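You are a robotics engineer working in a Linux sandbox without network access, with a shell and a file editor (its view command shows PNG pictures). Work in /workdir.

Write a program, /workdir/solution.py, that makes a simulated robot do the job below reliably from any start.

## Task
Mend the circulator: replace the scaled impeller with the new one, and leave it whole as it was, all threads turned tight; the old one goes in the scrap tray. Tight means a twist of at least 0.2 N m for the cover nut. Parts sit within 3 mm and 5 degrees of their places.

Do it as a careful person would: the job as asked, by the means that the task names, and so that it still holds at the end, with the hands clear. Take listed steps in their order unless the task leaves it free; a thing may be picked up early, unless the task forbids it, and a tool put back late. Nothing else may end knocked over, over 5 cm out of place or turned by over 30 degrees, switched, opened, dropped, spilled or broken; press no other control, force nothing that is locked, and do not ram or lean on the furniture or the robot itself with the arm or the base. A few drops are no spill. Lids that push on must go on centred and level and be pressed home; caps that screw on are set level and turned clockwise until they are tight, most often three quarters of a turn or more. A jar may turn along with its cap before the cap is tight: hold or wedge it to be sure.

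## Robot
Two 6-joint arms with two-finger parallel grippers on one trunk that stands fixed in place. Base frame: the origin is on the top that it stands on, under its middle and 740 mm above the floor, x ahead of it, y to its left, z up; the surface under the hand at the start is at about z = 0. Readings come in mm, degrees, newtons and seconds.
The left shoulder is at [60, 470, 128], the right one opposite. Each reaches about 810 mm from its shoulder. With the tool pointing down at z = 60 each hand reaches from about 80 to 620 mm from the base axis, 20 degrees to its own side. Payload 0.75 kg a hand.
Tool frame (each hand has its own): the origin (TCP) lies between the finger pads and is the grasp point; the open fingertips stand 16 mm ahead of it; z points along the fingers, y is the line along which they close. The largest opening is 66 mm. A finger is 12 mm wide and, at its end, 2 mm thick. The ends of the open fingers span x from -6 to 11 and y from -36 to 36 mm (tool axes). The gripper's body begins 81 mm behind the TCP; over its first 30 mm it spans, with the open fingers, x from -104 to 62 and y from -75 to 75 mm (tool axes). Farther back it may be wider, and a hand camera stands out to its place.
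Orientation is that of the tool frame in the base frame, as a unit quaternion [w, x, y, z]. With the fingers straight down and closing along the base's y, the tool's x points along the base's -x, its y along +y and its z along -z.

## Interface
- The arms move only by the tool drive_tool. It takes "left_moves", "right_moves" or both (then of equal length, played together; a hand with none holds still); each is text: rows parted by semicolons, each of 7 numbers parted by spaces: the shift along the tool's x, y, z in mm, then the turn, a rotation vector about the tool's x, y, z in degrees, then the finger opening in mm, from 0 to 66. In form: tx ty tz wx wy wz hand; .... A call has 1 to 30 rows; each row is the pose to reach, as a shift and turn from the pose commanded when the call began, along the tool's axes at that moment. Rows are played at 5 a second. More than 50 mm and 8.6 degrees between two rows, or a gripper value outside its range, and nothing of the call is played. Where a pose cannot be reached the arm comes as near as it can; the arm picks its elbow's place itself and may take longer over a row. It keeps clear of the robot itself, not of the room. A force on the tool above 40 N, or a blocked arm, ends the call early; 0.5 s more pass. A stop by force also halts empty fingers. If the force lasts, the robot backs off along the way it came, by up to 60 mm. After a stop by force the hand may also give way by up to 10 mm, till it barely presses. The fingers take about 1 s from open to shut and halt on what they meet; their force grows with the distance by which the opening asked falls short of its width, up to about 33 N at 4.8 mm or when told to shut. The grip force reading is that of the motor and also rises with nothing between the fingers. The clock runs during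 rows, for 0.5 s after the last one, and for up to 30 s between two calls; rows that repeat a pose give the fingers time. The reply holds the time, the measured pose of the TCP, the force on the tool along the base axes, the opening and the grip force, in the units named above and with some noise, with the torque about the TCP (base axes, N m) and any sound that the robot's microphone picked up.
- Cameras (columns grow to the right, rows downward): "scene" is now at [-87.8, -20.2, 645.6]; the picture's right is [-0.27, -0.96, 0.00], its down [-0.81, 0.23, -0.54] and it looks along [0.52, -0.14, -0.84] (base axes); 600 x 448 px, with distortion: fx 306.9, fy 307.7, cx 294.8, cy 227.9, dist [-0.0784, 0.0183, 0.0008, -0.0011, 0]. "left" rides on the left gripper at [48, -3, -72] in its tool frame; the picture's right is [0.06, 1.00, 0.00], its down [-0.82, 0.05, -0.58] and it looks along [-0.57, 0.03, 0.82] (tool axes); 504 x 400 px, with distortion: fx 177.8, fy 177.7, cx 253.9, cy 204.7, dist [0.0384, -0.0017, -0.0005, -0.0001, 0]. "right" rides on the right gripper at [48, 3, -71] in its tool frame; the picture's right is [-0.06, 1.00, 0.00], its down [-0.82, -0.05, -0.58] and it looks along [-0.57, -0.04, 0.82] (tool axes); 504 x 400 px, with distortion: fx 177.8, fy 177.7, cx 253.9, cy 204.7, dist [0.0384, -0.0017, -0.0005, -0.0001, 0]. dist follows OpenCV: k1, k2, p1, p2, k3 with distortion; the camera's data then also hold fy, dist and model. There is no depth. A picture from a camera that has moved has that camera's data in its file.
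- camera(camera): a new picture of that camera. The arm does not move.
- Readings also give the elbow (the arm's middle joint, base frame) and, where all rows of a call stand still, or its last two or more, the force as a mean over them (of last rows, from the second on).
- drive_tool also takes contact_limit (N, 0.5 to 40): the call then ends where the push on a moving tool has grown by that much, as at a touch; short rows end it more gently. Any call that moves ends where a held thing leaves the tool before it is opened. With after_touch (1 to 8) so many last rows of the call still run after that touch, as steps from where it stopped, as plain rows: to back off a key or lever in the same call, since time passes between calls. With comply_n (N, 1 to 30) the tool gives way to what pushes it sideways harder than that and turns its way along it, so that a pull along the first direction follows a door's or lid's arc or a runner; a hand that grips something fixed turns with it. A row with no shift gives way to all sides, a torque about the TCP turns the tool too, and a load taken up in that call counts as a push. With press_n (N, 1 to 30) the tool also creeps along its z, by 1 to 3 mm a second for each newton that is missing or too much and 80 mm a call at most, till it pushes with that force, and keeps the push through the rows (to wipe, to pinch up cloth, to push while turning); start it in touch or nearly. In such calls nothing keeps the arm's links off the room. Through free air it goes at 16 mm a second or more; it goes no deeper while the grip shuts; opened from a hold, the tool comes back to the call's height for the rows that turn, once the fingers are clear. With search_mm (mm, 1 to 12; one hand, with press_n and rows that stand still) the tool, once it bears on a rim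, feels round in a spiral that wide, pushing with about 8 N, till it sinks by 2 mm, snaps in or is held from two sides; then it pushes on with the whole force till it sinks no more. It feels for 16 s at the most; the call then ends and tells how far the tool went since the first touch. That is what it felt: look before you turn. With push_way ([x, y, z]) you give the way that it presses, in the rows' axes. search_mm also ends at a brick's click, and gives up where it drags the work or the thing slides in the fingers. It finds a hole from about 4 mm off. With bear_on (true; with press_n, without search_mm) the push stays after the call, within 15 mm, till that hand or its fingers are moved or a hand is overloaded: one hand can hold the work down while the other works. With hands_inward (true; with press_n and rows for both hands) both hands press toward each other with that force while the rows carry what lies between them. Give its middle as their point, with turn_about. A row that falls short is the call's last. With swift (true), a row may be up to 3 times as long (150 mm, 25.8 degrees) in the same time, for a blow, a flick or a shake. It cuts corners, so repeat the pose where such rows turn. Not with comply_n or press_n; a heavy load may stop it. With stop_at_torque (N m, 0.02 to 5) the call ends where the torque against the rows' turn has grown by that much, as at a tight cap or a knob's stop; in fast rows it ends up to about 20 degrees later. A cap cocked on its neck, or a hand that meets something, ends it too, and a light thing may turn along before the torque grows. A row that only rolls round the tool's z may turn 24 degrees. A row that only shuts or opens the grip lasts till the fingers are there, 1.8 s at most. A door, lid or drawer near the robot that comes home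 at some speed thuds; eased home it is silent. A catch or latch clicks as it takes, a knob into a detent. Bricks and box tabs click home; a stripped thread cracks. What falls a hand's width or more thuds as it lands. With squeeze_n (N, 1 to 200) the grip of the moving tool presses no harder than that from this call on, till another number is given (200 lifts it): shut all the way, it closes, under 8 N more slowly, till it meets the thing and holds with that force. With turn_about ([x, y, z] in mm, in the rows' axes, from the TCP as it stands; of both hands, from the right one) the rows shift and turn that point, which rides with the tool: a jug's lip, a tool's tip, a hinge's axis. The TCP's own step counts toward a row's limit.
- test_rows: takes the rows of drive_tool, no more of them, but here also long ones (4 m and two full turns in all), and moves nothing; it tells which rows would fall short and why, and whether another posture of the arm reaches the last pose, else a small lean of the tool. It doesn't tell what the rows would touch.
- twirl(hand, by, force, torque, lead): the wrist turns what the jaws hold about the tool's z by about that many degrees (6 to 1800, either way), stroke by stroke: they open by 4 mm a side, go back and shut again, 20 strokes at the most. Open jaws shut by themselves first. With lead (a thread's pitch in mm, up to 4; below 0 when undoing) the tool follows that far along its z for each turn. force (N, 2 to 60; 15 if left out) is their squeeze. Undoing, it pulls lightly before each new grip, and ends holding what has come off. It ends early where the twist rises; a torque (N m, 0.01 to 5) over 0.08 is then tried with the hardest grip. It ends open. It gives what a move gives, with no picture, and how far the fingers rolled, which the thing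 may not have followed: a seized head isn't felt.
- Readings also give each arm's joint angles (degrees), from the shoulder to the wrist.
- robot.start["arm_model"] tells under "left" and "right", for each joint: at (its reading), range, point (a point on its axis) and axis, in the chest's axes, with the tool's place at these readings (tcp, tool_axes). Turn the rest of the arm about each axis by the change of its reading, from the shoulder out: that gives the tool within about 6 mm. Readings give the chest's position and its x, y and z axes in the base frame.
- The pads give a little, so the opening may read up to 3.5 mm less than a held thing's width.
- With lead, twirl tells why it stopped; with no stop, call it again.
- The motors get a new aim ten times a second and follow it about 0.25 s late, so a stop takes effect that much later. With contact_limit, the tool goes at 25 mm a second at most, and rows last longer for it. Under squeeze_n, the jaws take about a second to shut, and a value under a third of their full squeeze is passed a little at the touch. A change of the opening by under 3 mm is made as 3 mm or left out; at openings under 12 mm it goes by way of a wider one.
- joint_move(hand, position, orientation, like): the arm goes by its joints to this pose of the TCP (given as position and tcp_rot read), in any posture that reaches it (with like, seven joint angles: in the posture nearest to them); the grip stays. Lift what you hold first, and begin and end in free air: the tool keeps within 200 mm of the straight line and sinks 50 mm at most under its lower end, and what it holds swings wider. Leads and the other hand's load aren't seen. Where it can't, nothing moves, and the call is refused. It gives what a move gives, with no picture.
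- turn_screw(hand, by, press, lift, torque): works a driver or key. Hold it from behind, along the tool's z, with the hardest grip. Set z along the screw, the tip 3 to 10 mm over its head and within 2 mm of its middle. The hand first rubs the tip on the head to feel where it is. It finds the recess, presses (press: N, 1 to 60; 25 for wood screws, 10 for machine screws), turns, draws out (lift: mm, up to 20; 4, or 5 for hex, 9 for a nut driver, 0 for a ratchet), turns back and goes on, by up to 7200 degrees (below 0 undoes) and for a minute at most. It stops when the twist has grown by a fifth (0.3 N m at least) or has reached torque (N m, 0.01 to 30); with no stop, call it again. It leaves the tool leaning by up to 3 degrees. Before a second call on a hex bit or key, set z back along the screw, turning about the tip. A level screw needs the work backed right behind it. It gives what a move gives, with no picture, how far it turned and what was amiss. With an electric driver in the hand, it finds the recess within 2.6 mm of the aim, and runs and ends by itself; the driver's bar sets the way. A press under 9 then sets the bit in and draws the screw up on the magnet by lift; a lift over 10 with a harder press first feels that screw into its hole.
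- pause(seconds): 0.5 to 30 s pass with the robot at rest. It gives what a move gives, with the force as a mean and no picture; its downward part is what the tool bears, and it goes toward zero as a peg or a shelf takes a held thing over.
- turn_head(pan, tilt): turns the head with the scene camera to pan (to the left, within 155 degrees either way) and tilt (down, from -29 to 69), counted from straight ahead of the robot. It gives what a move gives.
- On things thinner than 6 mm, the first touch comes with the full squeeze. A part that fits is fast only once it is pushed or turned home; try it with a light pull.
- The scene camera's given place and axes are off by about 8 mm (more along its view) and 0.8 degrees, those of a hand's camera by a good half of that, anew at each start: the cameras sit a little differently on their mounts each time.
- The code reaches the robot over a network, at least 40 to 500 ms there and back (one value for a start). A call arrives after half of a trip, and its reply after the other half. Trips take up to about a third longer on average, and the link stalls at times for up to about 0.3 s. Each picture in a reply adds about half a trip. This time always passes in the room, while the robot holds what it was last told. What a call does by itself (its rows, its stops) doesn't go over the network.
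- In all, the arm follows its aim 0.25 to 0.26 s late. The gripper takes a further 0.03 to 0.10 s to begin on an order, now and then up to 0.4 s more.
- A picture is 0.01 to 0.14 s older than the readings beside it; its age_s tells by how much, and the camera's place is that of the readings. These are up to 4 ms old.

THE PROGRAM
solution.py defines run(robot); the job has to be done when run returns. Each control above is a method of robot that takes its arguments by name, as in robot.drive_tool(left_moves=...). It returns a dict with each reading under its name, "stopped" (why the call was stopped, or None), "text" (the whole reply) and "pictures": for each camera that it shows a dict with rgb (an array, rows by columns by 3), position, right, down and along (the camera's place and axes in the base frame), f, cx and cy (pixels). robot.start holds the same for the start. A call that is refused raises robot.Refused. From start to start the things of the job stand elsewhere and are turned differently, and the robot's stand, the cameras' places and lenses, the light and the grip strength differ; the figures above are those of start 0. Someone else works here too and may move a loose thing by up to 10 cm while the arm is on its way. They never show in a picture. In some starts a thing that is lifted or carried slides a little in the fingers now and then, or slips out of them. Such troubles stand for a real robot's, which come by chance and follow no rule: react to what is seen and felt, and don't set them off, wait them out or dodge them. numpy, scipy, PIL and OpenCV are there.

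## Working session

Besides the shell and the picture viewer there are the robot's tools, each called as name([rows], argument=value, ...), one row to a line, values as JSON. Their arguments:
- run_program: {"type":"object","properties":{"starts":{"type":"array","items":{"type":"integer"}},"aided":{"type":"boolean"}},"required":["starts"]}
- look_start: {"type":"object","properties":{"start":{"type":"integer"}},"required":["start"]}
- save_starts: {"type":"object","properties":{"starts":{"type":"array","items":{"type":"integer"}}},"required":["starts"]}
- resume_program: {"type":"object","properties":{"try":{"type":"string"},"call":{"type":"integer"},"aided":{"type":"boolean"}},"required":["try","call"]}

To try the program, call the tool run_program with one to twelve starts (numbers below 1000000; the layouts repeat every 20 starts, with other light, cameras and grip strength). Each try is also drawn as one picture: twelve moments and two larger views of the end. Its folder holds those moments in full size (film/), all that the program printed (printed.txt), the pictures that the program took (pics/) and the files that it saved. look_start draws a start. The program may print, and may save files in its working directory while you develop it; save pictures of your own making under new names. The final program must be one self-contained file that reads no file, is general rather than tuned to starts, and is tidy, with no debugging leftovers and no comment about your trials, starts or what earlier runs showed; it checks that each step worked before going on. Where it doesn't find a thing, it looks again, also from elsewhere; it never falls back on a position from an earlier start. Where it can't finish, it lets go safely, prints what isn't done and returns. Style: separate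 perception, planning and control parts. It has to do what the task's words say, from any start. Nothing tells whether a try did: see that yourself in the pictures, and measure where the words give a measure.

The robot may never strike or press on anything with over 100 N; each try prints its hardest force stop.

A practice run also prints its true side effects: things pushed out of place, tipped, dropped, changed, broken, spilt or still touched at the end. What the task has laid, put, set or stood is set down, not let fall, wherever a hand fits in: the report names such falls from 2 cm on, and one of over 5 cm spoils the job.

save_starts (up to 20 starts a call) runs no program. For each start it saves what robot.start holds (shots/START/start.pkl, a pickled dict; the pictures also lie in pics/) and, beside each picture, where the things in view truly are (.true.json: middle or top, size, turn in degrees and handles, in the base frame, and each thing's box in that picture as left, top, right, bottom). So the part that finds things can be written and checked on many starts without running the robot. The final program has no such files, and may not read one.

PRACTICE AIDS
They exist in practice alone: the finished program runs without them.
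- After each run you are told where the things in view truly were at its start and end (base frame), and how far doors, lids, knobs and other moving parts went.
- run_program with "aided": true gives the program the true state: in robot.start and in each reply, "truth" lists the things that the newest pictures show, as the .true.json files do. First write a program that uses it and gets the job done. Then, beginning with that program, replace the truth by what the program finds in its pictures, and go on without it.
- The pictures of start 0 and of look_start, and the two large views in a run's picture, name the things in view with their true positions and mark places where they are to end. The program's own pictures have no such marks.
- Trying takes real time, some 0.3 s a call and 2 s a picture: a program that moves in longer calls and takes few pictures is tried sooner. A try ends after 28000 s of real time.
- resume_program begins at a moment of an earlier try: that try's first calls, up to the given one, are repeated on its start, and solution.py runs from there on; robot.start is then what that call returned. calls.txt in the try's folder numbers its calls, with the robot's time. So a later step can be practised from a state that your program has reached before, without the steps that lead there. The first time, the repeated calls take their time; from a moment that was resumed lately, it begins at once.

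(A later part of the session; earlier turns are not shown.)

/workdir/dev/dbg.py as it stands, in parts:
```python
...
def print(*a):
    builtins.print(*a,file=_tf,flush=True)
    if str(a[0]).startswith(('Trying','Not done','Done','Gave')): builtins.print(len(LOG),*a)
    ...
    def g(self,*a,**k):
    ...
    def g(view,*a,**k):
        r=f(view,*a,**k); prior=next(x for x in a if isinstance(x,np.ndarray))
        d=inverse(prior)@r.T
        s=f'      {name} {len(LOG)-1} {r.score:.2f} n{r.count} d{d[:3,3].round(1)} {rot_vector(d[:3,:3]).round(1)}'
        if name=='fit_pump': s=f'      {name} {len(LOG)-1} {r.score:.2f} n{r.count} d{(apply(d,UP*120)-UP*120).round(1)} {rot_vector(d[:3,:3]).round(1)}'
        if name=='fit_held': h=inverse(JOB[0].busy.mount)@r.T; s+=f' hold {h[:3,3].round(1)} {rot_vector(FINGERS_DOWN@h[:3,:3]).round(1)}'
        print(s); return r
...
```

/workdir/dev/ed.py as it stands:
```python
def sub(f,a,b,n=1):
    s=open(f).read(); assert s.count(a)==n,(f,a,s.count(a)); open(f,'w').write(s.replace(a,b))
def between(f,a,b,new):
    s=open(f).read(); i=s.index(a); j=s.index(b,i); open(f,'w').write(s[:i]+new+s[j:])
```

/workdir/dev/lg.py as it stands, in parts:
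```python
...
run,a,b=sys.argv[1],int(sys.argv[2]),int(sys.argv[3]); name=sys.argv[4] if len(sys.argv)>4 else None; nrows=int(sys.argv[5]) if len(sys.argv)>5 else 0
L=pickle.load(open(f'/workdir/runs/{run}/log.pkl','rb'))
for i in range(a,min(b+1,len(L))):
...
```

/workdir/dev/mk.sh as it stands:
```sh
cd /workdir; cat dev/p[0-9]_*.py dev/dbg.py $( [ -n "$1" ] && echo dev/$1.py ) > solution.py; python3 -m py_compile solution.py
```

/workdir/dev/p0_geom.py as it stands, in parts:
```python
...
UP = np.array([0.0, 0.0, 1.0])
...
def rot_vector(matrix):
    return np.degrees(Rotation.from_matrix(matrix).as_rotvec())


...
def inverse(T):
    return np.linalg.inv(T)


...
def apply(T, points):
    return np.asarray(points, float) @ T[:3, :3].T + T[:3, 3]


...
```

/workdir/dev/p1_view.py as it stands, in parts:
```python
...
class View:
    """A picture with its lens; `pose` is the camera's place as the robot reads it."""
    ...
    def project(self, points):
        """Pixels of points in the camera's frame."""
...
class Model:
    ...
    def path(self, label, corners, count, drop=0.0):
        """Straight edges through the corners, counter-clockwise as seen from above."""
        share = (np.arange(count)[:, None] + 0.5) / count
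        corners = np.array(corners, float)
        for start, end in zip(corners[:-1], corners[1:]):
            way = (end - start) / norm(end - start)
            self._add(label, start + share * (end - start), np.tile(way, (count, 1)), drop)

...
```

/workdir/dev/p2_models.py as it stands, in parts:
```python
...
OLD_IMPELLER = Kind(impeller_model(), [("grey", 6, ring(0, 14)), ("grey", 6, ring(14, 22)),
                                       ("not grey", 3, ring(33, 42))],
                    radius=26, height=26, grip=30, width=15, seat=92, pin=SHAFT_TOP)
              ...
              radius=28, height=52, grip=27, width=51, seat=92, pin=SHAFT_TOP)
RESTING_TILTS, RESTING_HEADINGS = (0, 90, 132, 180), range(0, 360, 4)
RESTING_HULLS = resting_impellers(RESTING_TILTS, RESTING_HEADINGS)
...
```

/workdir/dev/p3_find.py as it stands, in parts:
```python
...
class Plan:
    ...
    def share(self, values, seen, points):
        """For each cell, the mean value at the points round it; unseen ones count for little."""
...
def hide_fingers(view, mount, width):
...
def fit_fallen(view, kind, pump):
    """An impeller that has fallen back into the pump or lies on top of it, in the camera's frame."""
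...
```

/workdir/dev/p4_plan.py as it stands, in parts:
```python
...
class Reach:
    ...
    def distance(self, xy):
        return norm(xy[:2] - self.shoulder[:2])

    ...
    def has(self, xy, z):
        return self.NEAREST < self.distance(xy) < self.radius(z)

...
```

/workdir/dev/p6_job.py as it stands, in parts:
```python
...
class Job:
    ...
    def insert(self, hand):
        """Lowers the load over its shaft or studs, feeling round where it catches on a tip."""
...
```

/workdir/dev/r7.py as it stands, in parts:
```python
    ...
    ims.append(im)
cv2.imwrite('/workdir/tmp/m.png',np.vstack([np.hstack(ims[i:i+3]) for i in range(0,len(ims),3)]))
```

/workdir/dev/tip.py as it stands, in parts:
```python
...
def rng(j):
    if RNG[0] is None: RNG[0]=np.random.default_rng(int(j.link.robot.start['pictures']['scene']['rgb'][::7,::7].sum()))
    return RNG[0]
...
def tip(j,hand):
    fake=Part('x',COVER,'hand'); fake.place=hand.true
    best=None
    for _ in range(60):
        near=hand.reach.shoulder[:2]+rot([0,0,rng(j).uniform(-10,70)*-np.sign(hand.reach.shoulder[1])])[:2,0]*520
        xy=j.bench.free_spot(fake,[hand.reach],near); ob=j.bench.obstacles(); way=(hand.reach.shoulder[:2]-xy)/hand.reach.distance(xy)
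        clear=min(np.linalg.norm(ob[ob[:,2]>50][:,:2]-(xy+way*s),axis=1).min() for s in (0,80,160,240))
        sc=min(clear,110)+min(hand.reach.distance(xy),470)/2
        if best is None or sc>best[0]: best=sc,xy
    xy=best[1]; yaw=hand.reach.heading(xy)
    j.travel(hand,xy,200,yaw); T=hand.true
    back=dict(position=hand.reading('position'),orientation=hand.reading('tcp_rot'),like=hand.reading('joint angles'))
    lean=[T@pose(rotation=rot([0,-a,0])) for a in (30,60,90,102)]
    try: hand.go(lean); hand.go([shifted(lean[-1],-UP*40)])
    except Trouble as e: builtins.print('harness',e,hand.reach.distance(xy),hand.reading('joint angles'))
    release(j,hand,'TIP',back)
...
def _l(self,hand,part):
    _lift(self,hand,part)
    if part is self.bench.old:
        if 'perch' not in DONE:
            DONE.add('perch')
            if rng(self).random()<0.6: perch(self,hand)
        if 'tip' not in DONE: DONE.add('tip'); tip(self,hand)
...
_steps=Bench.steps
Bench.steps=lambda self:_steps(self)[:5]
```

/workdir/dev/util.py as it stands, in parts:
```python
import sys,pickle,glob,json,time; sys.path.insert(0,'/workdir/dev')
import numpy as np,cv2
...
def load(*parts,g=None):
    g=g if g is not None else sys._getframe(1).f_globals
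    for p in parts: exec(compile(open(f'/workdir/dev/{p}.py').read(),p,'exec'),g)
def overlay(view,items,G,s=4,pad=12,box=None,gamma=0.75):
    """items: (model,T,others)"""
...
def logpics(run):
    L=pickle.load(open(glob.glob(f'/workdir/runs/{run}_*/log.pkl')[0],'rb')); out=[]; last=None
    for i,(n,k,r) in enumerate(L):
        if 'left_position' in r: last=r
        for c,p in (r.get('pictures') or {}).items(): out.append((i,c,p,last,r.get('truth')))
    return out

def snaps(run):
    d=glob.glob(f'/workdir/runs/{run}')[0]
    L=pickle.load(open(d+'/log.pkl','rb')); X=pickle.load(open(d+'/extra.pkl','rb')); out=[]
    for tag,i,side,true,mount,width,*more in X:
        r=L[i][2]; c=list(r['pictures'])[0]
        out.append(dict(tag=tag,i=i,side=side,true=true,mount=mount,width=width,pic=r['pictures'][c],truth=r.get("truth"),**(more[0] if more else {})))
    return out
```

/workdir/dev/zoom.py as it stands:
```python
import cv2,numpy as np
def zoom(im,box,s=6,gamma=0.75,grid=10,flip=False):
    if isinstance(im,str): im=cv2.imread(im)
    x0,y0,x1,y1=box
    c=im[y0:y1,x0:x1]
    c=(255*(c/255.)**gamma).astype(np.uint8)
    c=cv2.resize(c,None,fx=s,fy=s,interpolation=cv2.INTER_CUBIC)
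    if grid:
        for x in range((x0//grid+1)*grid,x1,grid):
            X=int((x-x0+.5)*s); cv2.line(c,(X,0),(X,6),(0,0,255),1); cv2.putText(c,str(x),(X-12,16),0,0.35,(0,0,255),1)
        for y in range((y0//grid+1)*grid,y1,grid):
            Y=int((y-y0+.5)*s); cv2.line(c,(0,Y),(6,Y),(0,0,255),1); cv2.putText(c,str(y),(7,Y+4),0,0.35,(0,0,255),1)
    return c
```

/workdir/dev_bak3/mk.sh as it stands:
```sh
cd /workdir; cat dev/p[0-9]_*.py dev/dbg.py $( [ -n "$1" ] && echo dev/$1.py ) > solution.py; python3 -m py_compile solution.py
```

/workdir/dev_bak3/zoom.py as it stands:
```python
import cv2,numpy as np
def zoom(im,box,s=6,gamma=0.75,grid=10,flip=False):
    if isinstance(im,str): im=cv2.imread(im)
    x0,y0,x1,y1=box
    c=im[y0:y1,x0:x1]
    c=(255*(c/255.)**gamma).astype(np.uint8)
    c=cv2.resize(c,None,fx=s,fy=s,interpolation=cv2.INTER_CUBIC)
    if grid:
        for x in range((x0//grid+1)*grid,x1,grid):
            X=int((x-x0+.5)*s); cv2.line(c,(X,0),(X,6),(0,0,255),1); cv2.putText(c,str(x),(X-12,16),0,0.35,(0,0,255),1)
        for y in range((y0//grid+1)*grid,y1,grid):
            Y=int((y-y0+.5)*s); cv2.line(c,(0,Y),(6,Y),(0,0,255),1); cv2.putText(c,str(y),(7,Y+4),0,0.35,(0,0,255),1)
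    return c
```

```bash
cd /workdir && for r in 028_start3001 028_start3012; do echo == $r; awk '/TIP|harness/{c++} c>=1' runs/$r/trace.txt | grep -v "fit_standing\|fit_pump" | cut -c1-200 | tail -n +1 | grep -A14 "locate" | tail -n 32 | head -18; done; python3 - <<'E'
import sys; sys.path.insert(0,'/workdir/dev')
from util import *
ims=[]
for run,lo in (('028_start3001',209),('028_start3012',261)):
    P=[p for p in logpics(run.split('_')[0]+'_start'+run.split('start')[1][:3]+'?'[:0]) ] if 0 else None
    L=pickle.load(open(f'/workdir/runs/{run}/log.pkl','rb')); got=[]
    for i,(n,k,r) in enumerate(L):
        if i>=lo-3 and n=='camera': got.append((i,list(r['pictures'].items())[0]))
    sc=[g for g in got if g[1][0]=='scene'][1:2] or [g for g in got if g[1][0]=='scene'][:1]; h=[g for g in got if g[1][0]!='scene'][1:3]
    for i,(c,p) in sc+h: ims.append(cv2.putText(cv2.resize(p['rgb'][:,:,::-1],(504,400)),str(i),(5,390),0,0.6,(0,255,255),2))
cv2.imwrite('/workdir/tmp/m.png',np.vstack([np.hstack(ims[:3]),np.hstack(ims[3:])]))
E
```

```text
== 028_start3001
--
[335 t566]  locate scaled impeller[400. 283.   0.]
   336   travel left [360. 283.] 200.0 -> None at [360.7 286.6 200.4] -2 w66.0 F[-7.2, 5.5, -3.9]
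misfit [19.  15.1 16.7 18.9] 100 [432.36 287.82   0.  ]
misfit [4.9 9.9 3.3 3.9] 200 [402.25 283.99   0.  ]
misfit [19.4 16.5 13.6 21.3] 296 [398.21 289.63   0.  ]
misfit [19.  15.1 16.7 18.9] 100 [432.36 287.82   0.  ]
misfit [14.1 12.2 13.3 12.7] 168 [459.1 280.3   0. ]
misfit [13.1 12.  12.4 11.6] 204 [467.36 279.69   0.  ]
misfit [19.  15.1 16.7 18.9] 100 [432.36 287.82   0.  ]
misfit [14.1 12.2 13.3 12.7] 168 [459.1 280.3   0. ]
misfit [13.1 12.  12.4 11.6] 24 [467.36 279.69   0.  ]
misfit [35.1 28.9 29.3 34.6] 4 [417.61 126.81   0.  ]
misfit [34.4 21.4 20.5 34.3] 348 [402.22 156.68   0.  ]
misfit [37.3 22.4 20.4 37.4] 352 [401.66 154.47   0.  ]
   337   spot . scaled impeller[400. 283.   0.] 0.6 -> [402.2 284.    0. ]@20 
--
[346 t582]  locate scaled impeller[399. 284.   0.]
== 028_start3012
--
[314 t491]  locate scaled impeller[453. 306.  -0.]
   315   travel left [413. 306.] 200.0 -> None at [415.7 302.6 196.7] 0 w65.9 F[10.8, -4.9, 3.0]
misfit [27.3 26.4 26.6 27. ] 256 [777.58 277.77   0.  ]
misfit [ 6.  12.9  3.4  5.3] 232 [452.88 307.46   0.  ]
misfit [ 5.9 12.7  2.5  7.4] 232 [452.19 307.07   0.  ]
misfit [27.3 26.4 26.6 27. ] 256 [777.58 277.77   0.  ]
misfit [14.2 10.7 11.7 13.7] 24 [510.32 239.03   0.  ]
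misfit [ 9.   9.3  9.6 10.1] 60 [524.67 221.5   -0.  ]
misfit [27.3 26.4 26.6 27. ] 252 [777.28 278.11   0.  ]
misfit [25.7 22.1 22.8 25.4] 236 [551.01 339.48   0.  ]
misfit [13.9  9.9  9.5 13.6] 352 [507.73 359.38  -0.  ]
   316   spot . scaled impeller[453. 306.  -0.] 0.6 -> [452.2 307.1   0. ]@52 
[317 t493]  take_from_table left scaled impeller[452. 307.   0.]
   318   travel left [452. 307.] 200.0 -> None at [452.4 303.2 200.3] 2 w65.9 F[-10.9, 4.0, -5.1]
misfit [31.6 31.5 31.1 31.4] 308 [697.58 192.09  -0.  ]
--
[325 t502]  locate scaled impeller[452. 306.   0.]
```

View /workdir/tmp/m.png

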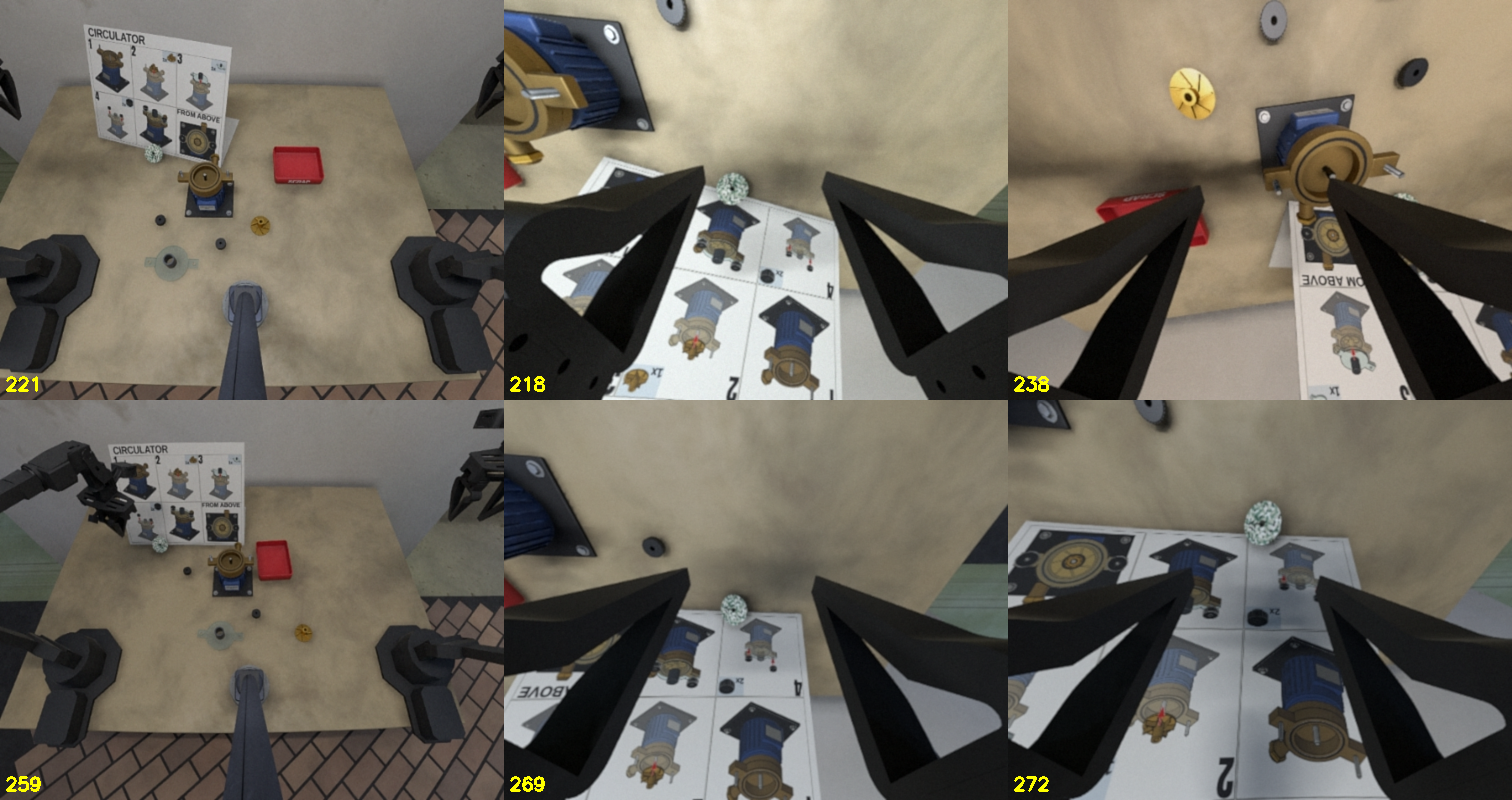

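```bash
cd /workdir && python3 - <<'E'
import sys; sys.path.insert(0,'dev')
from ed import *
sub('dev/p2_models.py','(0, 90, 132, 180)','(0, 90, 137, 180)')
f='dev/tip.py'
sub(f,"for s in (0,80,160,240))","for s in (-100,0,80,160,240))")
sub(f,"rng(j).uniform(-10,70)*-np.sign(hand.reach.shoulder[1])])[:2,0]*520","rng(j).uniform(-10,90)*-np.sign(hand.reach.shoulder[1])])[:2,0]*rng(j).uniform(300,520)")
sub(f,"xy=best[1]; yaw","""xy=best[1]
    t=j.bench.tray[:2,3]
    if hand.reach.has(t,200) and rng(j).random()<0.5: xy=t+(hand.reach.shoulder[:2]-t)/hand.reach.distance(t)*10
    yaw""")
sub(f,"rng(self).random()<0.6","rng(self).random()<0.25")
sub(f,"Bench.steps=lambda self:_steps(self)[:5]","Bench.steps=lambda self:_steps(self)[:4]")
E
sh dev/mk.sh tip
```

```text
(no output)
```

run_program(starts=[3002,3005,3010,3014,3016,3009], aided=true)

```text
start 3002: the program ran to its end; ended at 541 s after 320 calls; force stops 0; side effects: none; picture: runs/029_start3002/film.png
truly, at the start (base frame, mm): new impeller middle [246.0, -48.0, 13.0], turned -39.0 degrees; pump cover middle [120.0, -50.0, 124.0], turned -90.0 degrees; cover nut middle [120.0, 6.0, 122.0], turned -90.0 degrees; cover nut middle [120.0, -106.0, 122.0], turned -90.0 degrees; scaled impeller middle [120.0, -50.0, 105.0], turned -90.0 degrees; scrap tray top [220.0, -300.0, 4.0], turned -90.0 degrees; scrap tray middle [220.0, -300.0, 15.0], turned -90.0 degrees; leaflet middle [380.0, 229.0, 133.0], turned -98.0 degrees
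truly, at the end (base frame, mm): new impeller middle [246.0, -48.0, 13.0], turned -39.0 degrees; pump cover middle [387.0, -92.0, 18.0], turned -93.0 degrees; cover nut middle [135.0, 102.0, 8.0], turned -64.0 degrees; cover nut middle [74.0, -199.0, 8.0], turned -103.0 degrees; scaled impeller middle [222.0, -299.0, 17.0], turned -97.0 degrees; scrap tray top [220.0, -300.0, 4.0], turned -90.0 degrees; scrap tray middle [220.0, -300.0, 15.0], turned -90.0 degrees; leaflet middle [380.0, 229.0, 133.0], turned -98.0 degrees
248 Trying again: the scaled impeller slipped out of the fingers.
273 Trying again: there is no room for the fingers round the scaled impeller.
321 Done: the new impeller is in, the nuts are tight and the old impeller is in the scrap tray.

start 3005: the program ran to its end; ended at 519 s after 351 calls; force stops 0; side effects: mend worn was dropped, not set down; picture: runs/029_start3005/film.png
truly, at the start (base frame, mm): new impeller middle [199.0, -112.0, 13.0], turned 88.0 degrees; pump cover middle [220.0, 0.0, 124.0], turned -90.0 degrees; cover nut middle [220.0, 56.0, 122.0], turned -90.0 degrees; cover nut middle [220.0, -56.0, 122.0], turned -90.0 degrees; scaled impeller middle [220.0, 0.0, 105.0], turned -90.0 degrees; scrap tray top [176.0, -245.0, 4.0], turned -158.0 degrees; leaflet middle [490.0, 117.0, 133.0], turned -106.0 degrees; scrap tray middle [176.0, -245.0, 15.0], turned -158.0 degrees
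truly, at the end (base frame, mm): new impeller middle [199.0, -112.0, 13.0], turned 88.0 degrees; pump cover middle [250.0, 208.0, 18.0], turned -89.0 degrees; cover nut middle [159.0, 131.0, 8.0], turned 76.0 degrees; cover nut middle [116.0, -107.0, 8.0], turned 34.0 degrees; scaled impeller middle [301.0, -53.0, 13.0], turned -32.0 degrees; scrap tray top [176.0, -245.0, 4.0], turned -158.0 degrees; scrap tray middle [176.0, -245.0, 15.0], turned -158.0 degrees
harness the right arm was stopped: a pose was out of its reach 244.40588185024342 [64.1, -63.9, 0.0, 166.0, -10.8, 2.4, 12.5]
210 TIP scaled impeller -> [(array([ 80., -56.,  13.]), 0)]
210 Trying again: dropped by the harness.
241 Trying again: there is no room for the fingers round the scaled impeller.
268 Trying again: the scaled impeller was not found.
290 Trying again: there is no room for the fingers round the scaled impeller.
304 Trying again: there is no room for the fingers round the scaled impeller.
318 Trying again: there is no room for the fingers round the scaled impeller.
332 Trying again: there is no room for the fingers round the scaled impeller.
346 Trying again: there is no room for the fingers round the scaled impeller.
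346 Gave up: the scaled impeller did not get to the tray.
352 Not done: bringing the scaled impeller to the tray.

start 3010: the program ran to its end; ended at 572 s after 399 calls; force stops 0; side effects: mend worn was dropped, not set down; picture: runs/029_start3010/film.png
truly, at the start (base frame, mm): new impeller middle [238.0, -224.0, 13.0], turned 73.0 degrees; pump cover middle [220.0, -100.0, 124.0], turned -90.0 degrees; cover nut middle [220.0, -44.0, 122.0], turned -90.0 degrees; cover nut middle [220.0, -156.0, 122.0], turned -90.0 degrees; scaled impeller middle [220.0, -100.0, 105.0], turned -90.0 degrees; scrap tray top [88.0, -233.0, 4.0], turned 5.0 degrees
truly, at the end (base frame, mm): new impeller middle [238.0, -224.0, 13.0], turned 73.0 degrees; pump cover middle [431.0, -268.0, 18.0], turned -93.0 degrees; cover nut middle [161.0, 33.0, 8.0], turned -56.0 degrees; cover nut middle [294.0, -283.0, 8.0], turned 170.0 degrees; scaled impeller middle [66.0, -268.0, 19.0], turned -40.0 degrees; scrap tray top [88.0, -240.0, 4.0], turned 7.0 degrees; scrap tray middle [88.0, -240.0, 15.0], turned 7.0 degrees
harness the right arm was stopped: a pose was out of its reach 227.36587943510332 [106.2, -69.7, 0.0, 173.0, -98.3, 26.9, 101.6]
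218 TIP scaled impeller -> [(array([-153., -167.,   19.]), 140)]
218 Trying again: dropped by the harness.
251 Trying again: there is no room for the fingers round the scaled impeller.
280 Trying again: the scaled impeller was not found.
304 Trying again: the scaled impeller was not found.
328 Trying again: the scaled impeller was not found.
352 Trying again: the scaled impeller was not found.
376 Trying again: the scaled impeller was not found.
400 Trying again: the scaled impeller was not found.
400 Gave up: the scaled impeller did not get to the tray.
400 Not done: bringing the scaled impeller to the tray.

start 3014: the program ran to its end; ended at 498 s after 306 calls; force stops 0; side effects: none; picture: runs/029_start3014/film.png
truly, at the start (base frame, mm): new impeller middle [300.0, 163.0, 13.0], turned -19.0 degrees; pump cover middle [170.0, 100.0, 124.0], turned -90.0 degrees; cover nut middle [170.0, 156.0, 122.0], turned -90.0 degrees; cover nut middle [170.0, 44.0, 122.0], turned -90.0 degrees; scaled impeller middle [170.0, 100.0, 105.0], turned -90.0 degrees; scrap tray top [270.0, -150.0, 4.0], turned -90.0 degrees; scrap tray middle [270.0, -150.0, 15.0], turned -90.0 degrees; leaflet middle [490.0, 218.0, 133.0], turned -92.0 degrees
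truly, at the end (base frame, mm): new impeller middle [300.0, 163.0, 13.0], turned -19.0 degrees; pump cover middle [264.0, 331.0, 18.0], turned -90.0 degrees; cover nut middle [159.0, 258.0, 8.0], turned 48.0 degrees; cover nut middle [146.0, -59.0, 8.0], turned -69.0 degrees; scaled impeller middle [272.0, -150.0, 17.0], turned -71.0 degrees; scrap tray top [270.0, -150.0, 4.0], turned -90.0 degrees; leaflet middle [490.0, 218.0, 133.0], turned -92.0 degrees; scrap tray middle [270.0, -150.0, 15.0], turned -90.0 degrees
harness the left arm was stopped: a pose was out of its reach 245.9227927622814 [76.4, -47.1, 0.0, 176.8, 150.3, 47.5, -162.0]
219 TIP scaled impeller -> [(array([-133.,  219.,   13.]), 0)]
219 Trying again: dropped by the harness.
307 Done: the new impeller is in, the nuts are tight and the old impeller is in the scrap tray.

start 3016: the program ran to its end; ended at 520 s after 338 calls; force stops 4, the hardest at 52 N; side effects: mend worn was dropped, not set down; picture: runs/029_start3016/film.png
truly, at the start (base frame, mm): new impeller middle [139.0, -230.0, 13.0], turned -55.0 degrees; pump cover middle [170.0, -100.0, 124.0], turned -90.0 degrees; cover nut middle [170.0, -44.0, 122.0], turned -90.0 degrees; cover nut middle [170.0, -156.0, 122.0], turned -90.0 degrees; scaled impeller middle [170.0, -100.0, 105.0], turned -90.0 degrees; scrap tray top [270.0, -350.0, 4.0], turned -90.0 degrees; scrap tray middle [270.0, -350.0, 15.0], turned -90.0 degrees
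truly, at the end (base frame, mm): new impeller middle [139.0, -230.0, 13.0], turned -55.0 degrees; pump cover middle [431.0, -298.0, 18.0], turned -89.0 degrees; cover nut middle [219.0, 49.0, 8.0], turned -67.0 degrees; cover nut middle [53.0, -205.0, 8.0], turned -168.0 degrees; scaled impeller middle [228.0, -331.0, 19.0], turned -128.0 degrees; scrap tray top [266.0, -348.0, 4.0], turned -89.0 degrees; scrap tray middle [266.0, -348.0, 15.0], turned -89.0 degrees
harness the right arm was stopped: a pose was out of its reach 224.35815394391548 [27.0, -71.6, 0.0, 172.6, -37.5, -5.7, 36.0]
210 TIP scaled impeller -> [(array([  58., -228.,   19.]), 140)]
210 Trying again: dropped by the harness.
222 Trying again: there is no room for the fingers round the scaled impeller.
251 Trying again: the scaled impeller was not found.
275 Trying again: the scaled impeller was not found.
304 Trying again: the right arm was stopped: stopped in row 5 (right hand): the force on the tool passed its limit at 52 N (the readings are from after the stop); the commanded pose is now the measured one.
313 Trying again: the right arm was stopped: stopped in row 5 (right hand): the force on the tool passed its limit at 50 N (the readings are from after the stop); the commanded pose is now the measured one.
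323 Trying again: the right arm was stopped: stopped in row 5 (right hand): the force on the tool passed its limit at 44 N (the readings are from after the stop); the commanded pose is now the measured one.
332 Trying again: the right arm was stopped: stopped in row 5 (right hand): the force on the tool passed its limit at 46 N (the readings are from after the stop); the commanded pose is now the measured one.
332 Gave up: the scaled impeller did not get to the tray.
339 Not done: bringing the scaled impeller to the tray.

start 3009: the program ran to its end; ended at 447 s after 309 calls; force stops 0; side effects: mend worn was dropped, not set down; picture: runs/029_start3009/film.png
truly, at the start (base frame, mm): new impeller middle [77.0, -145.0, 13.0], turned 11.0 degrees; pump cover middle [270.0, 100.0, 124.0], turned -90.0 degrees; cover nut middle [270.0, 156.0, 122.0], turned -90.0 degrees; cover nut middle [270.0, 44.0, 122.0], turned -90.0 degrees; scaled impeller middle [270.0, 100.0, 105.0], turned -90.0 degrees; scrap tray top [370.0, -150.0, 4.0], turned -90.0 degrees; scrap tray middle [370.0, -150.0, 15.0], turned -90.0 degrees; leaflet middle [535.0, 317.0, 133.0], turned -99.0 degrees
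truly, at the end (base frame, mm): new impeller middle [77.0, -145.0, 13.0], turned 11.0 degrees; pump cover middle [94.0, 129.0, 18.0], turned -73.0 degrees; cover nut middle [232.0, 248.0, 8.0], turned 46.0 degrees; cover nut middle [216.0, -37.0, 8.0], turned -112.0 degrees; scaled impeller middle [421.0, 303.0, 15.0], turned -95.0 degrees; scrap tray top [370.0, -150.0, 4.0], turned -90.0 degrees; leaflet middle [537.0, 316.0, 133.0], turned -99.0 degrees
harness the left arm was stopped: a pose was out of its reach 300.96182482168734 [24.1, -42.4, 0.0, 154.1, -56.3, 4.7, 57.4]
222 TIP scaled impeller -> [(array([148., 197.,  15.]), 140)]
222 Trying again: dropped by the harness.
237 Trying again: there is no room for the fingers round the scaled impeller.
248 Trying again: there is no room for the fingers round the scaled impeller.
259 Trying again: there is no room for the fingers round the scaled impeller.
270 Trying again: there is no room for the fingers round the scaled impeller.
282 Trying again: there is no room for the fingers round the scaled impeller.
293 Trying again: there is no room for the fingers round the scaled impeller.
304 Trying again: there is no room for the fingers round the scaled impeller.
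304 Gave up: the scaled impeller did not get to the tray.
310 Not done: bringing the scaled impeller to the tray.
```

```bash
cd /workdir && for r in 029_start3016 029_start3010 029_start3005 029_start3002; do echo == $r; awk '/dropped by the harness|slipped/{c++} c>=1' runs/$r/trace.txt | grep -v "fit_standing\|fit_pump\|misfit\|inf.*None\|^Trying" | cut -c1-190 | head -$( [ $r = 029_start3016 ] && echo 52 || echo 22 ); done
```

```text
== 029_start3016
  TROUBLE 210  take_from_pump right scaled impeller[ 170. -103.   92.] dropped by the harness
[210 t364] recover 
   215  slide [ 251.8 -355.6  234.4]@30 10 10 -> True at [ 251.7 -355.1  233.7] 30 w48.9 F[-2.6, -2.5, -5.8]
[216 t371] stage scaled impeller[ 252. -356.  166.] tray
[216 t371]  locate scaled impeller[ 252. -356.  166.]
   217   travel right [ 228. -344.] 200.0 -> None at [ 232.3 -343.5  203.2] 2 w65.9 F[6.2, 3.0, 3.8]
   218   spot . scaled impeller[ 252. -356.  166.] 0.6 -> [ 234.3 -332.4    0. ]@-16 
[219 t375]  take_from_table right scaled impeller[ 234. -332.    4.]
   220   travel right [ 234. -332.] 200.0 -> None at [ 234.4 -333.3  199.7] -1 w65.9 F[-4.5, -5.7, -4.5]
   221   spot . scaled impeller[ 234. -332.    4.] 0.5 -> [ 234.4 -332.7   -0. ]@-16 
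  TROUBLE 222  take_from_table right scaled impeller[ 234. -332.    4.] there is no room for the fingers round the scaled impeller
[222 t377] recover 
   226  slide [ 234.5 -333.2  240. ]@-1 10 10 -> True at [ 234.9 -332.7  239.9] -1 w65.9 F[-3.9, -2.9, -5.6]
[227 t382] stage scaled impeller[ 234. -333.    4.] tray
[227 t382]  locate scaled impeller[ 234. -333.    4.]
   228   travel right [ 207. -320.] 200.0 -> None at [ 210.9 -318.1  202.8] 1 w65.9 F[5.1, 2.6, 3.6]
   229   spot . scaled impeller[ 234. -333.    4.] 0.6 -> None 
[230 t385]   search scaled impeller[ 234. -333.    4.]
   230    travel right [ 250. -442.] 330 0 -> None at [ 250.6 -441.7  328.3] 0 w65.9 F[-5.4, 0.2, -7.8]
  TROUBLE 251   search scaled impeller[ 234. -333.    4.] the scaled impeller was not found
[251 t409] recover 
[251 t409] stage scaled impeller[ 234. -333.    4.] tray
[251 t409]  locate scaled impeller[ 234. -333.    4.]
   252   travel right [ 207. -320.] 200.0 -> None at [ 209.6 -319.6  206.1] 1 w65.9 F[1.8, 0.3, 4.8]
   253   spot . scaled impeller[ 234. -333.    4.] 0.6 -> None 
[254 t413]   search scaled impeller[ 234. -333.    4.]
   254    travel right [ 250. -442.] 330 0 -> None at [ 250.9 -441.   328.3] 0 w65.9 F[-4.8, 0.3, -7.1]
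  TROUBLE 275   search scaled impeller[ 234. -333.    4.] the scaled impeller was not found
[275 t438] recover 
[275 t438] stage scaled impeller[ 234. -333.    4.] tray
[275 t438]  locate scaled impeller[ 234. -333.    4.]
   276   travel right [ 207. -320.] 200.0 -> None at [ 210.  -319.6  205.4] 1 w65.9 F[1.9, 0.3, 3.8]
   277   spot . scaled impeller[ 234. -333.    4.] 0.6 -> None 
[278 t442]   search scaled impeller[ 234. -333.    4.]
   278    travel right [ 250. -442.] 330 0 -> None at [ 250.6 -440.6  329.3] 0 w65.9 F[-5.4, -0.7, -6.9]
   298    spot . scaled impeller[ 234. -333.    4.] 0.4 inf ([ 234. -333.]) -> [ 335.4 -130.6    0. ]@0 
[300 t469]  take_from_table right scaled impeller[ 335. -131.    0.]
   301   travel right [ 335. -131.] 200.0 -> None at [ 336.2 -131.5  201.3] 1 w32.9 F[-7.9, -9.7, -4.9]
   302   spot . scaled impeller[ 335. -131.    0.] 0.5 -> None 
  ! 303 475.8 ['stopped in row 5 (right hand): the force on the tool passed its limit at 52 N (the readings are from after the stop); the commanded pose is now the measured one']
  TROUBLE 304   travel right [ 335. -131.] 63.0 -29.0 the right arm was stopped: stopped in row 5 (right hand): the force on the tool passed its limit at 52 N (the readings are from after th
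[304 t476] recover 
   308  slide [ 354.9 -123.5  201.2]@-17 10 10 -> True at [ 355.  -123.6  200.5] -18 w48.9 F[-8.1, -8.2, -4.1]
[309 t482] stage scaled impeller[ 335. -131.    0.] tray
[309 t482]  take_from_table right scaled impeller[ 335. -131.    0.]
   310   travel right [ 335. -131.] 200.0 -> None at [ 338.5 -128.8  195.7] 1 w32.9 F[9.1, 10.8, 3.3]
   311   spot . scaled impeller[ 335. -131.    0.] 0.5 -> None 
  ! 312 486.5 ['stopped in row 5 (right hand): the force on the tool passed its limit at 50 N (the readings are from after the stop); the commanded pose is now the measured one']
  TROUBLE 313   travel right [ 335. -131.] 63.0 -29.0 the right arm was stopped: stopped in row 5 (right hand): the force on the tool passed its limit at 50 N (the readings are from after th
[313 t486] recover 
   318  slide [ 354.4 -122.1  201.5]@-16 10 10 -> True at [ 353.7 -121.7  202.1] -15 w48.9 F[-2.4, -3.0, -5.0]
[319 t494] stage scaled impeller[ 335. -131.    0.] tray
== 029_start3010
  TROUBLE 218  take_from_pump right scaled impeller[ 219. -101.   92.] dropped by the harness
[218 t347] recover 
   223  slide [  84.4 -247.5  230.9]@83 10 10 -> True at [  84.5 -247.7  230.6] 84 w49.0 F[1.5, 0.7, -4.9]
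[224 t353] stage scaled impeller[  85. -249.  160.] tray
[224 t353]  locate scaled impeller[  85. -249.  160.]
   225   travel right [  45. -249.] 200.0 -> None at [  46.6 -246.5  203.1] -1 w66.0 F[0.9, 6.1, 2.7]
   226   spot . scaled impeller[  85. -249.  160.] 0.6 -> None 
[227 t358]   search scaled impeller[  85. -249.  160.]
   227    travel right [ 250. -442.] 330 0 -> None at [ 250.7 -437.9  325.8] -0 w66.0 F[-1.6, 1.4, -5.4]
   245    spot . scaled impeller[  85. -249.  160.] 0.4 inf () -> [  65.7 -291.1    0. ]@0 
[247 t383]  take_from_table right scaled impeller[  66. -291.    0.]
   248   travel right [  67. -260.] 200.0 -> None at [  68.5 -257.9  205.2] -2 w33.0 F[2.3, 0.1, 3.2]
   249   spot . scaled impeller[  66. -291.    0.] 0.5 -> [  74.  -271.2    0. ]@0 
  TROUBLE 251  take_from_table right scaled impeller[  66. -291.    0.] there is no room for the fingers round the scaled impeller
[251 t389] recover 
   255  slide [  67.9 -257.7  244.2]@-2 10 10 -> True at [  67.7 -258.   244.5] -2 w66.0 F[-0.4, -5.6, -5.6]
[256 t394] stage scaled impeller[  74. -271.    4.] tray
[256 t394]  locate scaled impeller[  74. -271.    4.]
   257   travel right [  33. -262.] 200.0 -> None at [  36.1 -259.2  203.1] -2 w66.0 F[1.2, 3.9, 3.6]
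   258   spot . scaled impeller[  74. -271.    4.] 0.6 -> None 
[259 t396]   search scaled impeller[  74. -271.    4.]
   259    travel right [ 250. -442.] 330 0 -> None at [ 251.1 -439.4  327.7] 0 w66.0 F[-4.5, 1.3, -6.0]
== 029_start3005
  TROUBLE 210  take_from_pump right scaled impeller[221.   3.  92.] dropped by the harness
[210 t348] recover 
   216  slide [ 168.1 -251.7  233.3]@63 10 10 -> True at [ 166.4 -251.4  234.1] 64 w48.9 F[0.1, 0.4, -5.7]
[217 t356] stage scaled impeller[ 168. -253.  162.] tray
[217 t356]  locate scaled impeller[ 168. -253.  162.]
   218   travel right [ 128. -253.] 200.0 -> None at [ 131.3 -250.   202.9] -2 w65.9 F[4.8, 6.6, 3.2]
   219   spot . scaled impeller[ 168. -253.  162.] 0.6 -> None 
[220 t360]   search scaled impeller[ 168. -253.  162.]
   220    travel right [ 250. -442.] 330 0 -> None at [ 250.4 -440.3  328.1] 0 w65.9 F[-3.6, 2.0, -6.5]
   236    spot . scaled impeller[ 168. -253.  162.] 0.4 inf () -> [592.8 -12.7   0. ]@-20 
[238 t382]  take_from_table right scaled impeller[593. -13.   0.]
   239   travel right [ 454. -132.] 200.0 -> None at [ 455.7 -131.9  201.7] 1 w65.7 F[-15.1, -13.6, -6.2]
   240   spot . scaled impeller[593. -13.   0.] 0.5 -> None 
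  TROUBLE 241  take_from_table right scaled impeller[593. -13.   0.] there is no room for the fingers round the scaled impeller
[241 t386] recover 
   243  slide [ 455.7 -131.9  217.9]@1 10 10 -> True at [ 455.5 -131.8  218.3] 1 w65.9 F[-15.9, -12.0, -8.9]
[244 t389] stage scaled impeller[593. -13.   0.] tray
[244 t389]  locate scaled impeller[593. -13.   0.]
   245   travel right [ 441. -117.] 200.0 -> None at [ 446.4 -115.4  193. ] -2 w65.9 F[17.8, 13.8, 7.9]
   246   spot . scaled impeller[593. -13.   0.] 0.6 -> None 
[247 t392]   search scaled impeller[593. -13.   0.]
   247    travel right [ 250. -442.] 330 0 -> None at [ 254.3 -438.9  329.6] 0 w65.9 F[5.1, 2.5, 4.9]
== 029_start3002
  TROUBLE 248   travel right [ 207. -302.] 200 48.8 the scaled impeller slipped out of the fingers
[248 t440] recover 
   253  slide [130.9 -89.9 223.3]@11 10 10 -> True at [131.  -89.6 225.7] 11 w49.0 F[0.2, 4.5, -0.4]
[254 t448] stage scaled impeller[131. -92. 155.] tray
[254 t448]  locate scaled impeller[131. -92. 155.]
   255    travel right [116. -47.] 200.0 -> None at [117.  -48.6 198.8] 3 w66.1 F[-0.9, -10.4, -3.4]
      fit_fallen 257 0.70 n115 d[ -0.3 -16.6 110. ] [ 8.2 -1.8  0. ]
   257   find_on_pump right scaled impeller[131. -92. 155.] -> False at [116.8 -48.1 198.6] 2 w66.1 F[-0.9, -10.4, -3.4]
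   258   travel right [ 91. -92.] 200.0 -> None at [ 94.1 -90.6 196.6] 0 w66.1 F[2.0, 9.6, 2.7]
   259   spot . scaled impeller[131. -92. 155.] 0.6 -> None 
[260 t455]   search scaled impeller[131. -92. 155.]
   260    travel right [ 250. -442.] 330 0 -> None at [ 246.6 -444.8  325.3] -0 w66.1 F[-4.7, 1.9, -7.4]
   268    spot . scaled impeller[131. -92. 155.] 0.6 inf () -> [149.  -72.7   0. ]@-40 
[270 t472]  take_from_table right scaled impeller[149. -73.   0.]
   271   travel right [149. -73.] 200.0 -> None at [150.5 -75.8 201.1] 2 w66.1 F[-1.7, -9.3, -3.7]
   272   spot . scaled impeller[149. -73.   0.] 0.5 -> None 
  TROUBLE 273  take_from_table right scaled impeller[149. -73.   0.] there is no room for the fingers round the scaled impeller
[273 t477] recover 
   278  slide [150.5 -75.5 241.3]@2 10 10 -> True at [150.3 -75.5 241.6] 2 w66.1 F[0.6, 4.7, -2.2]
[279 t486] stage scaled impeller[149. -73.   0.] tray
[279 t486]  locate scaled impeller[149. -73.   0.]
   280    travel right [116. -47.] 200.0 -> None at [117.9 -46.7 204.2] 2 w66.1 F[0.6, -1.3, 2.9]
```

```bash
cd /workdir && cat > dev/lp.py <<'E'
import sys; sys.path.insert(0,'/workdir/dev')
from util import *
ims=[]
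for a in sys.argv[1:]:
    run,ns=a.split(':'); L=pickle.load(open(glob.glob(f'/workdir/runs/{run}')[0]+'/log.pkl','rb'))
    for n in ns.split(','):
        i=int(n)
        while L[i][0]!='camera': i+=1
        p=list(L[i][2]['pictures'].values())[0]
        ims.append(cv2.putText(cv2.resize(p['rgb'][:,:,::-1],(504,400)),f'{run[-4:]}:{i}',(5,390),0,0.6,(0,255,255),2))
while len(ims)%3: ims.append(ims[0]*0)
cv2.imwrite('/workdir/tmp/m.png',np.vstack([np.hstack(ims[i:i+3]) for i in range(0,len(ims),3)]))
E
python3 dev/lp.py 029_start3016:217,229,301 029_start3010:225,250 029_start3005:240
```

```text
(no output)
```

View /workdir/tmp/m.png

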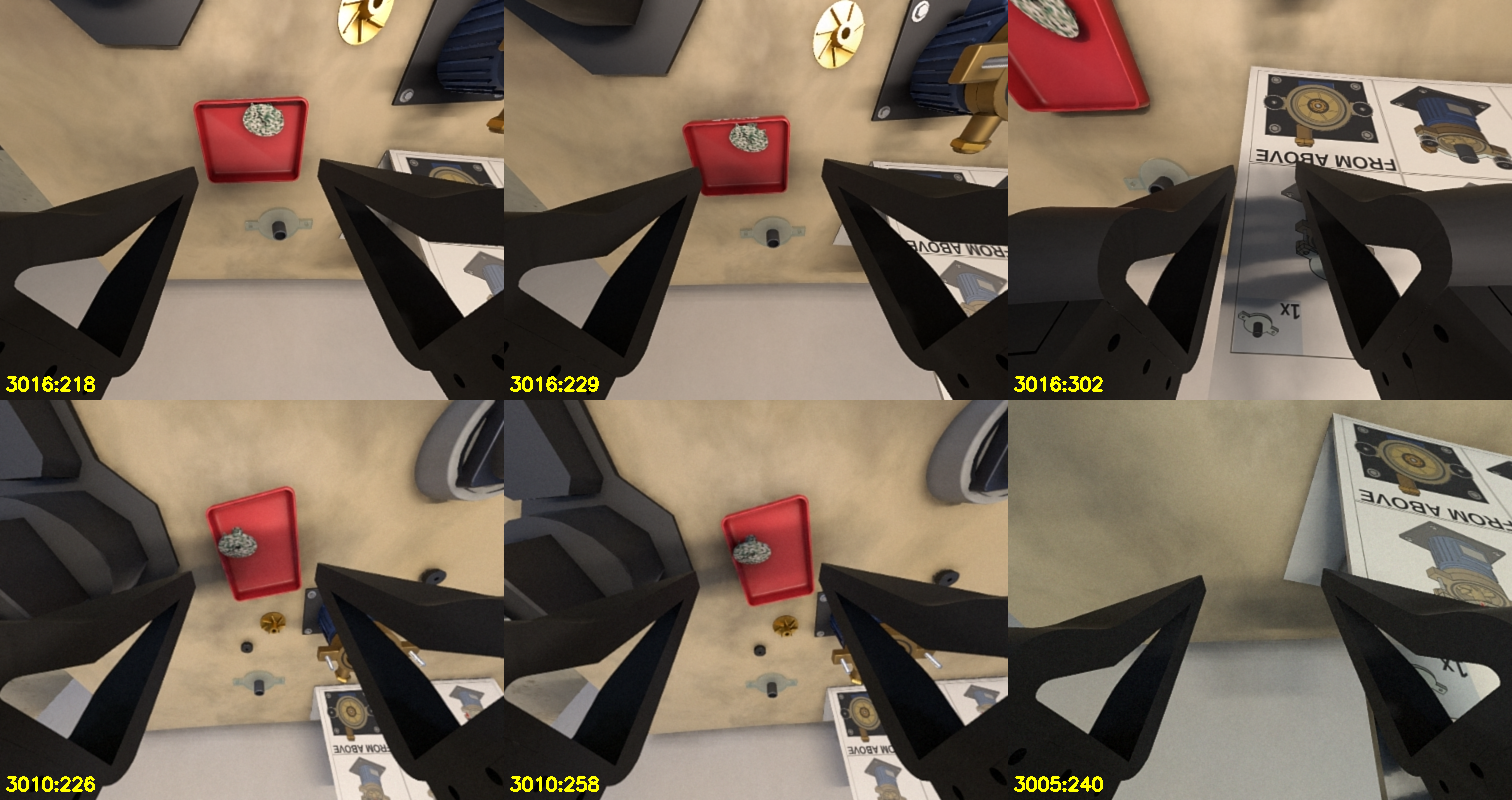

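```bash
cd /workdir && cat > dev/r11.py <<'E'
from util import *
load('p0_geom','p1_view','p2_models','p3_find','p4_plan','p5_ctl','p6_job')
ims=[]
def test(s,kind,tag):
    v=View(s['pic']); hide_fingers(v,s['mount'],s['width']); cam=s['true']@inverse(s['mount'])
    P=inverse(cam)@s['pump']
    t=time.time(); f=fit_fallen(v,kind,P); d=inverse(P)@f.T
    print(tag,s['i'],s['tag'],s['width'],(s['true'][:3,3]-s['pump'][:3,3]).round(),'fit',round(f.score,2),f.count,[float(round(f.share(l),2)) for l in('hub','bore','disc')],d[:3,3].round(1),rot_vector(d[:3,:3]).round(),round(time.time()-t,1))
    c=v.project(apply(P,UP*106)).astype(int)
    ims.append(cv2.resize(overlay(v,[(kind.model,f.T,())],globals(),s=3,box=(c[0]-70,max(c[1]-70,0),c[0]+70,c[1]+70)),(400,400)))
for run,kind in (('029_start3002',OLD_IMPELLER),):
    for s in [s for s in snaps(run) if s['tag']=='find_on_pump'][:3]: test(s,kind,run)
cv2.imwrite('/workdir/tmp/m.png',np.hstack(ims))
E
python3 dev/r11.py; grep -h "fit_fallen" runs/028_*/trace.txt
```

```text
029_start3002 257 find_on_pump 66.1 [  1.  -1. 199.] fit 0.7 115 [0.51, 0.89, 0.76] [ -0.3 -16.6 110. ] [ 8. -2.  0.] 2.1
029_start3002 282 find_on_pump 66.1 [  2.  -0. 204.] fit 0.76 124 [0.65, 0.93, 0.76] [ -0.2 -16.5 109.9] [ 8. -2. -0.] 1.9
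      fit_fallen 249 0.59 n41 d[-1.4  0.3 92.6] [0.1 4.  0. ]
      fit_fallen 224 0.82 n134 d[-10.6  18.  110.5] [-7.3 -5.   0.5]
      fit_fallen 386 0.80 n131 d[ 17.2  -3.6 110.6] [ 2.2  9.6 -0. ]
      fit_fallen 350 0.69 n113 d[ 13.2  18.  109.9] [-7.3  6.6 -0. ]
      fit_fallen 239 0.82 n135 d[-19.2 -12.1 110.5] [ 6.4 -6.4  0. ]
```

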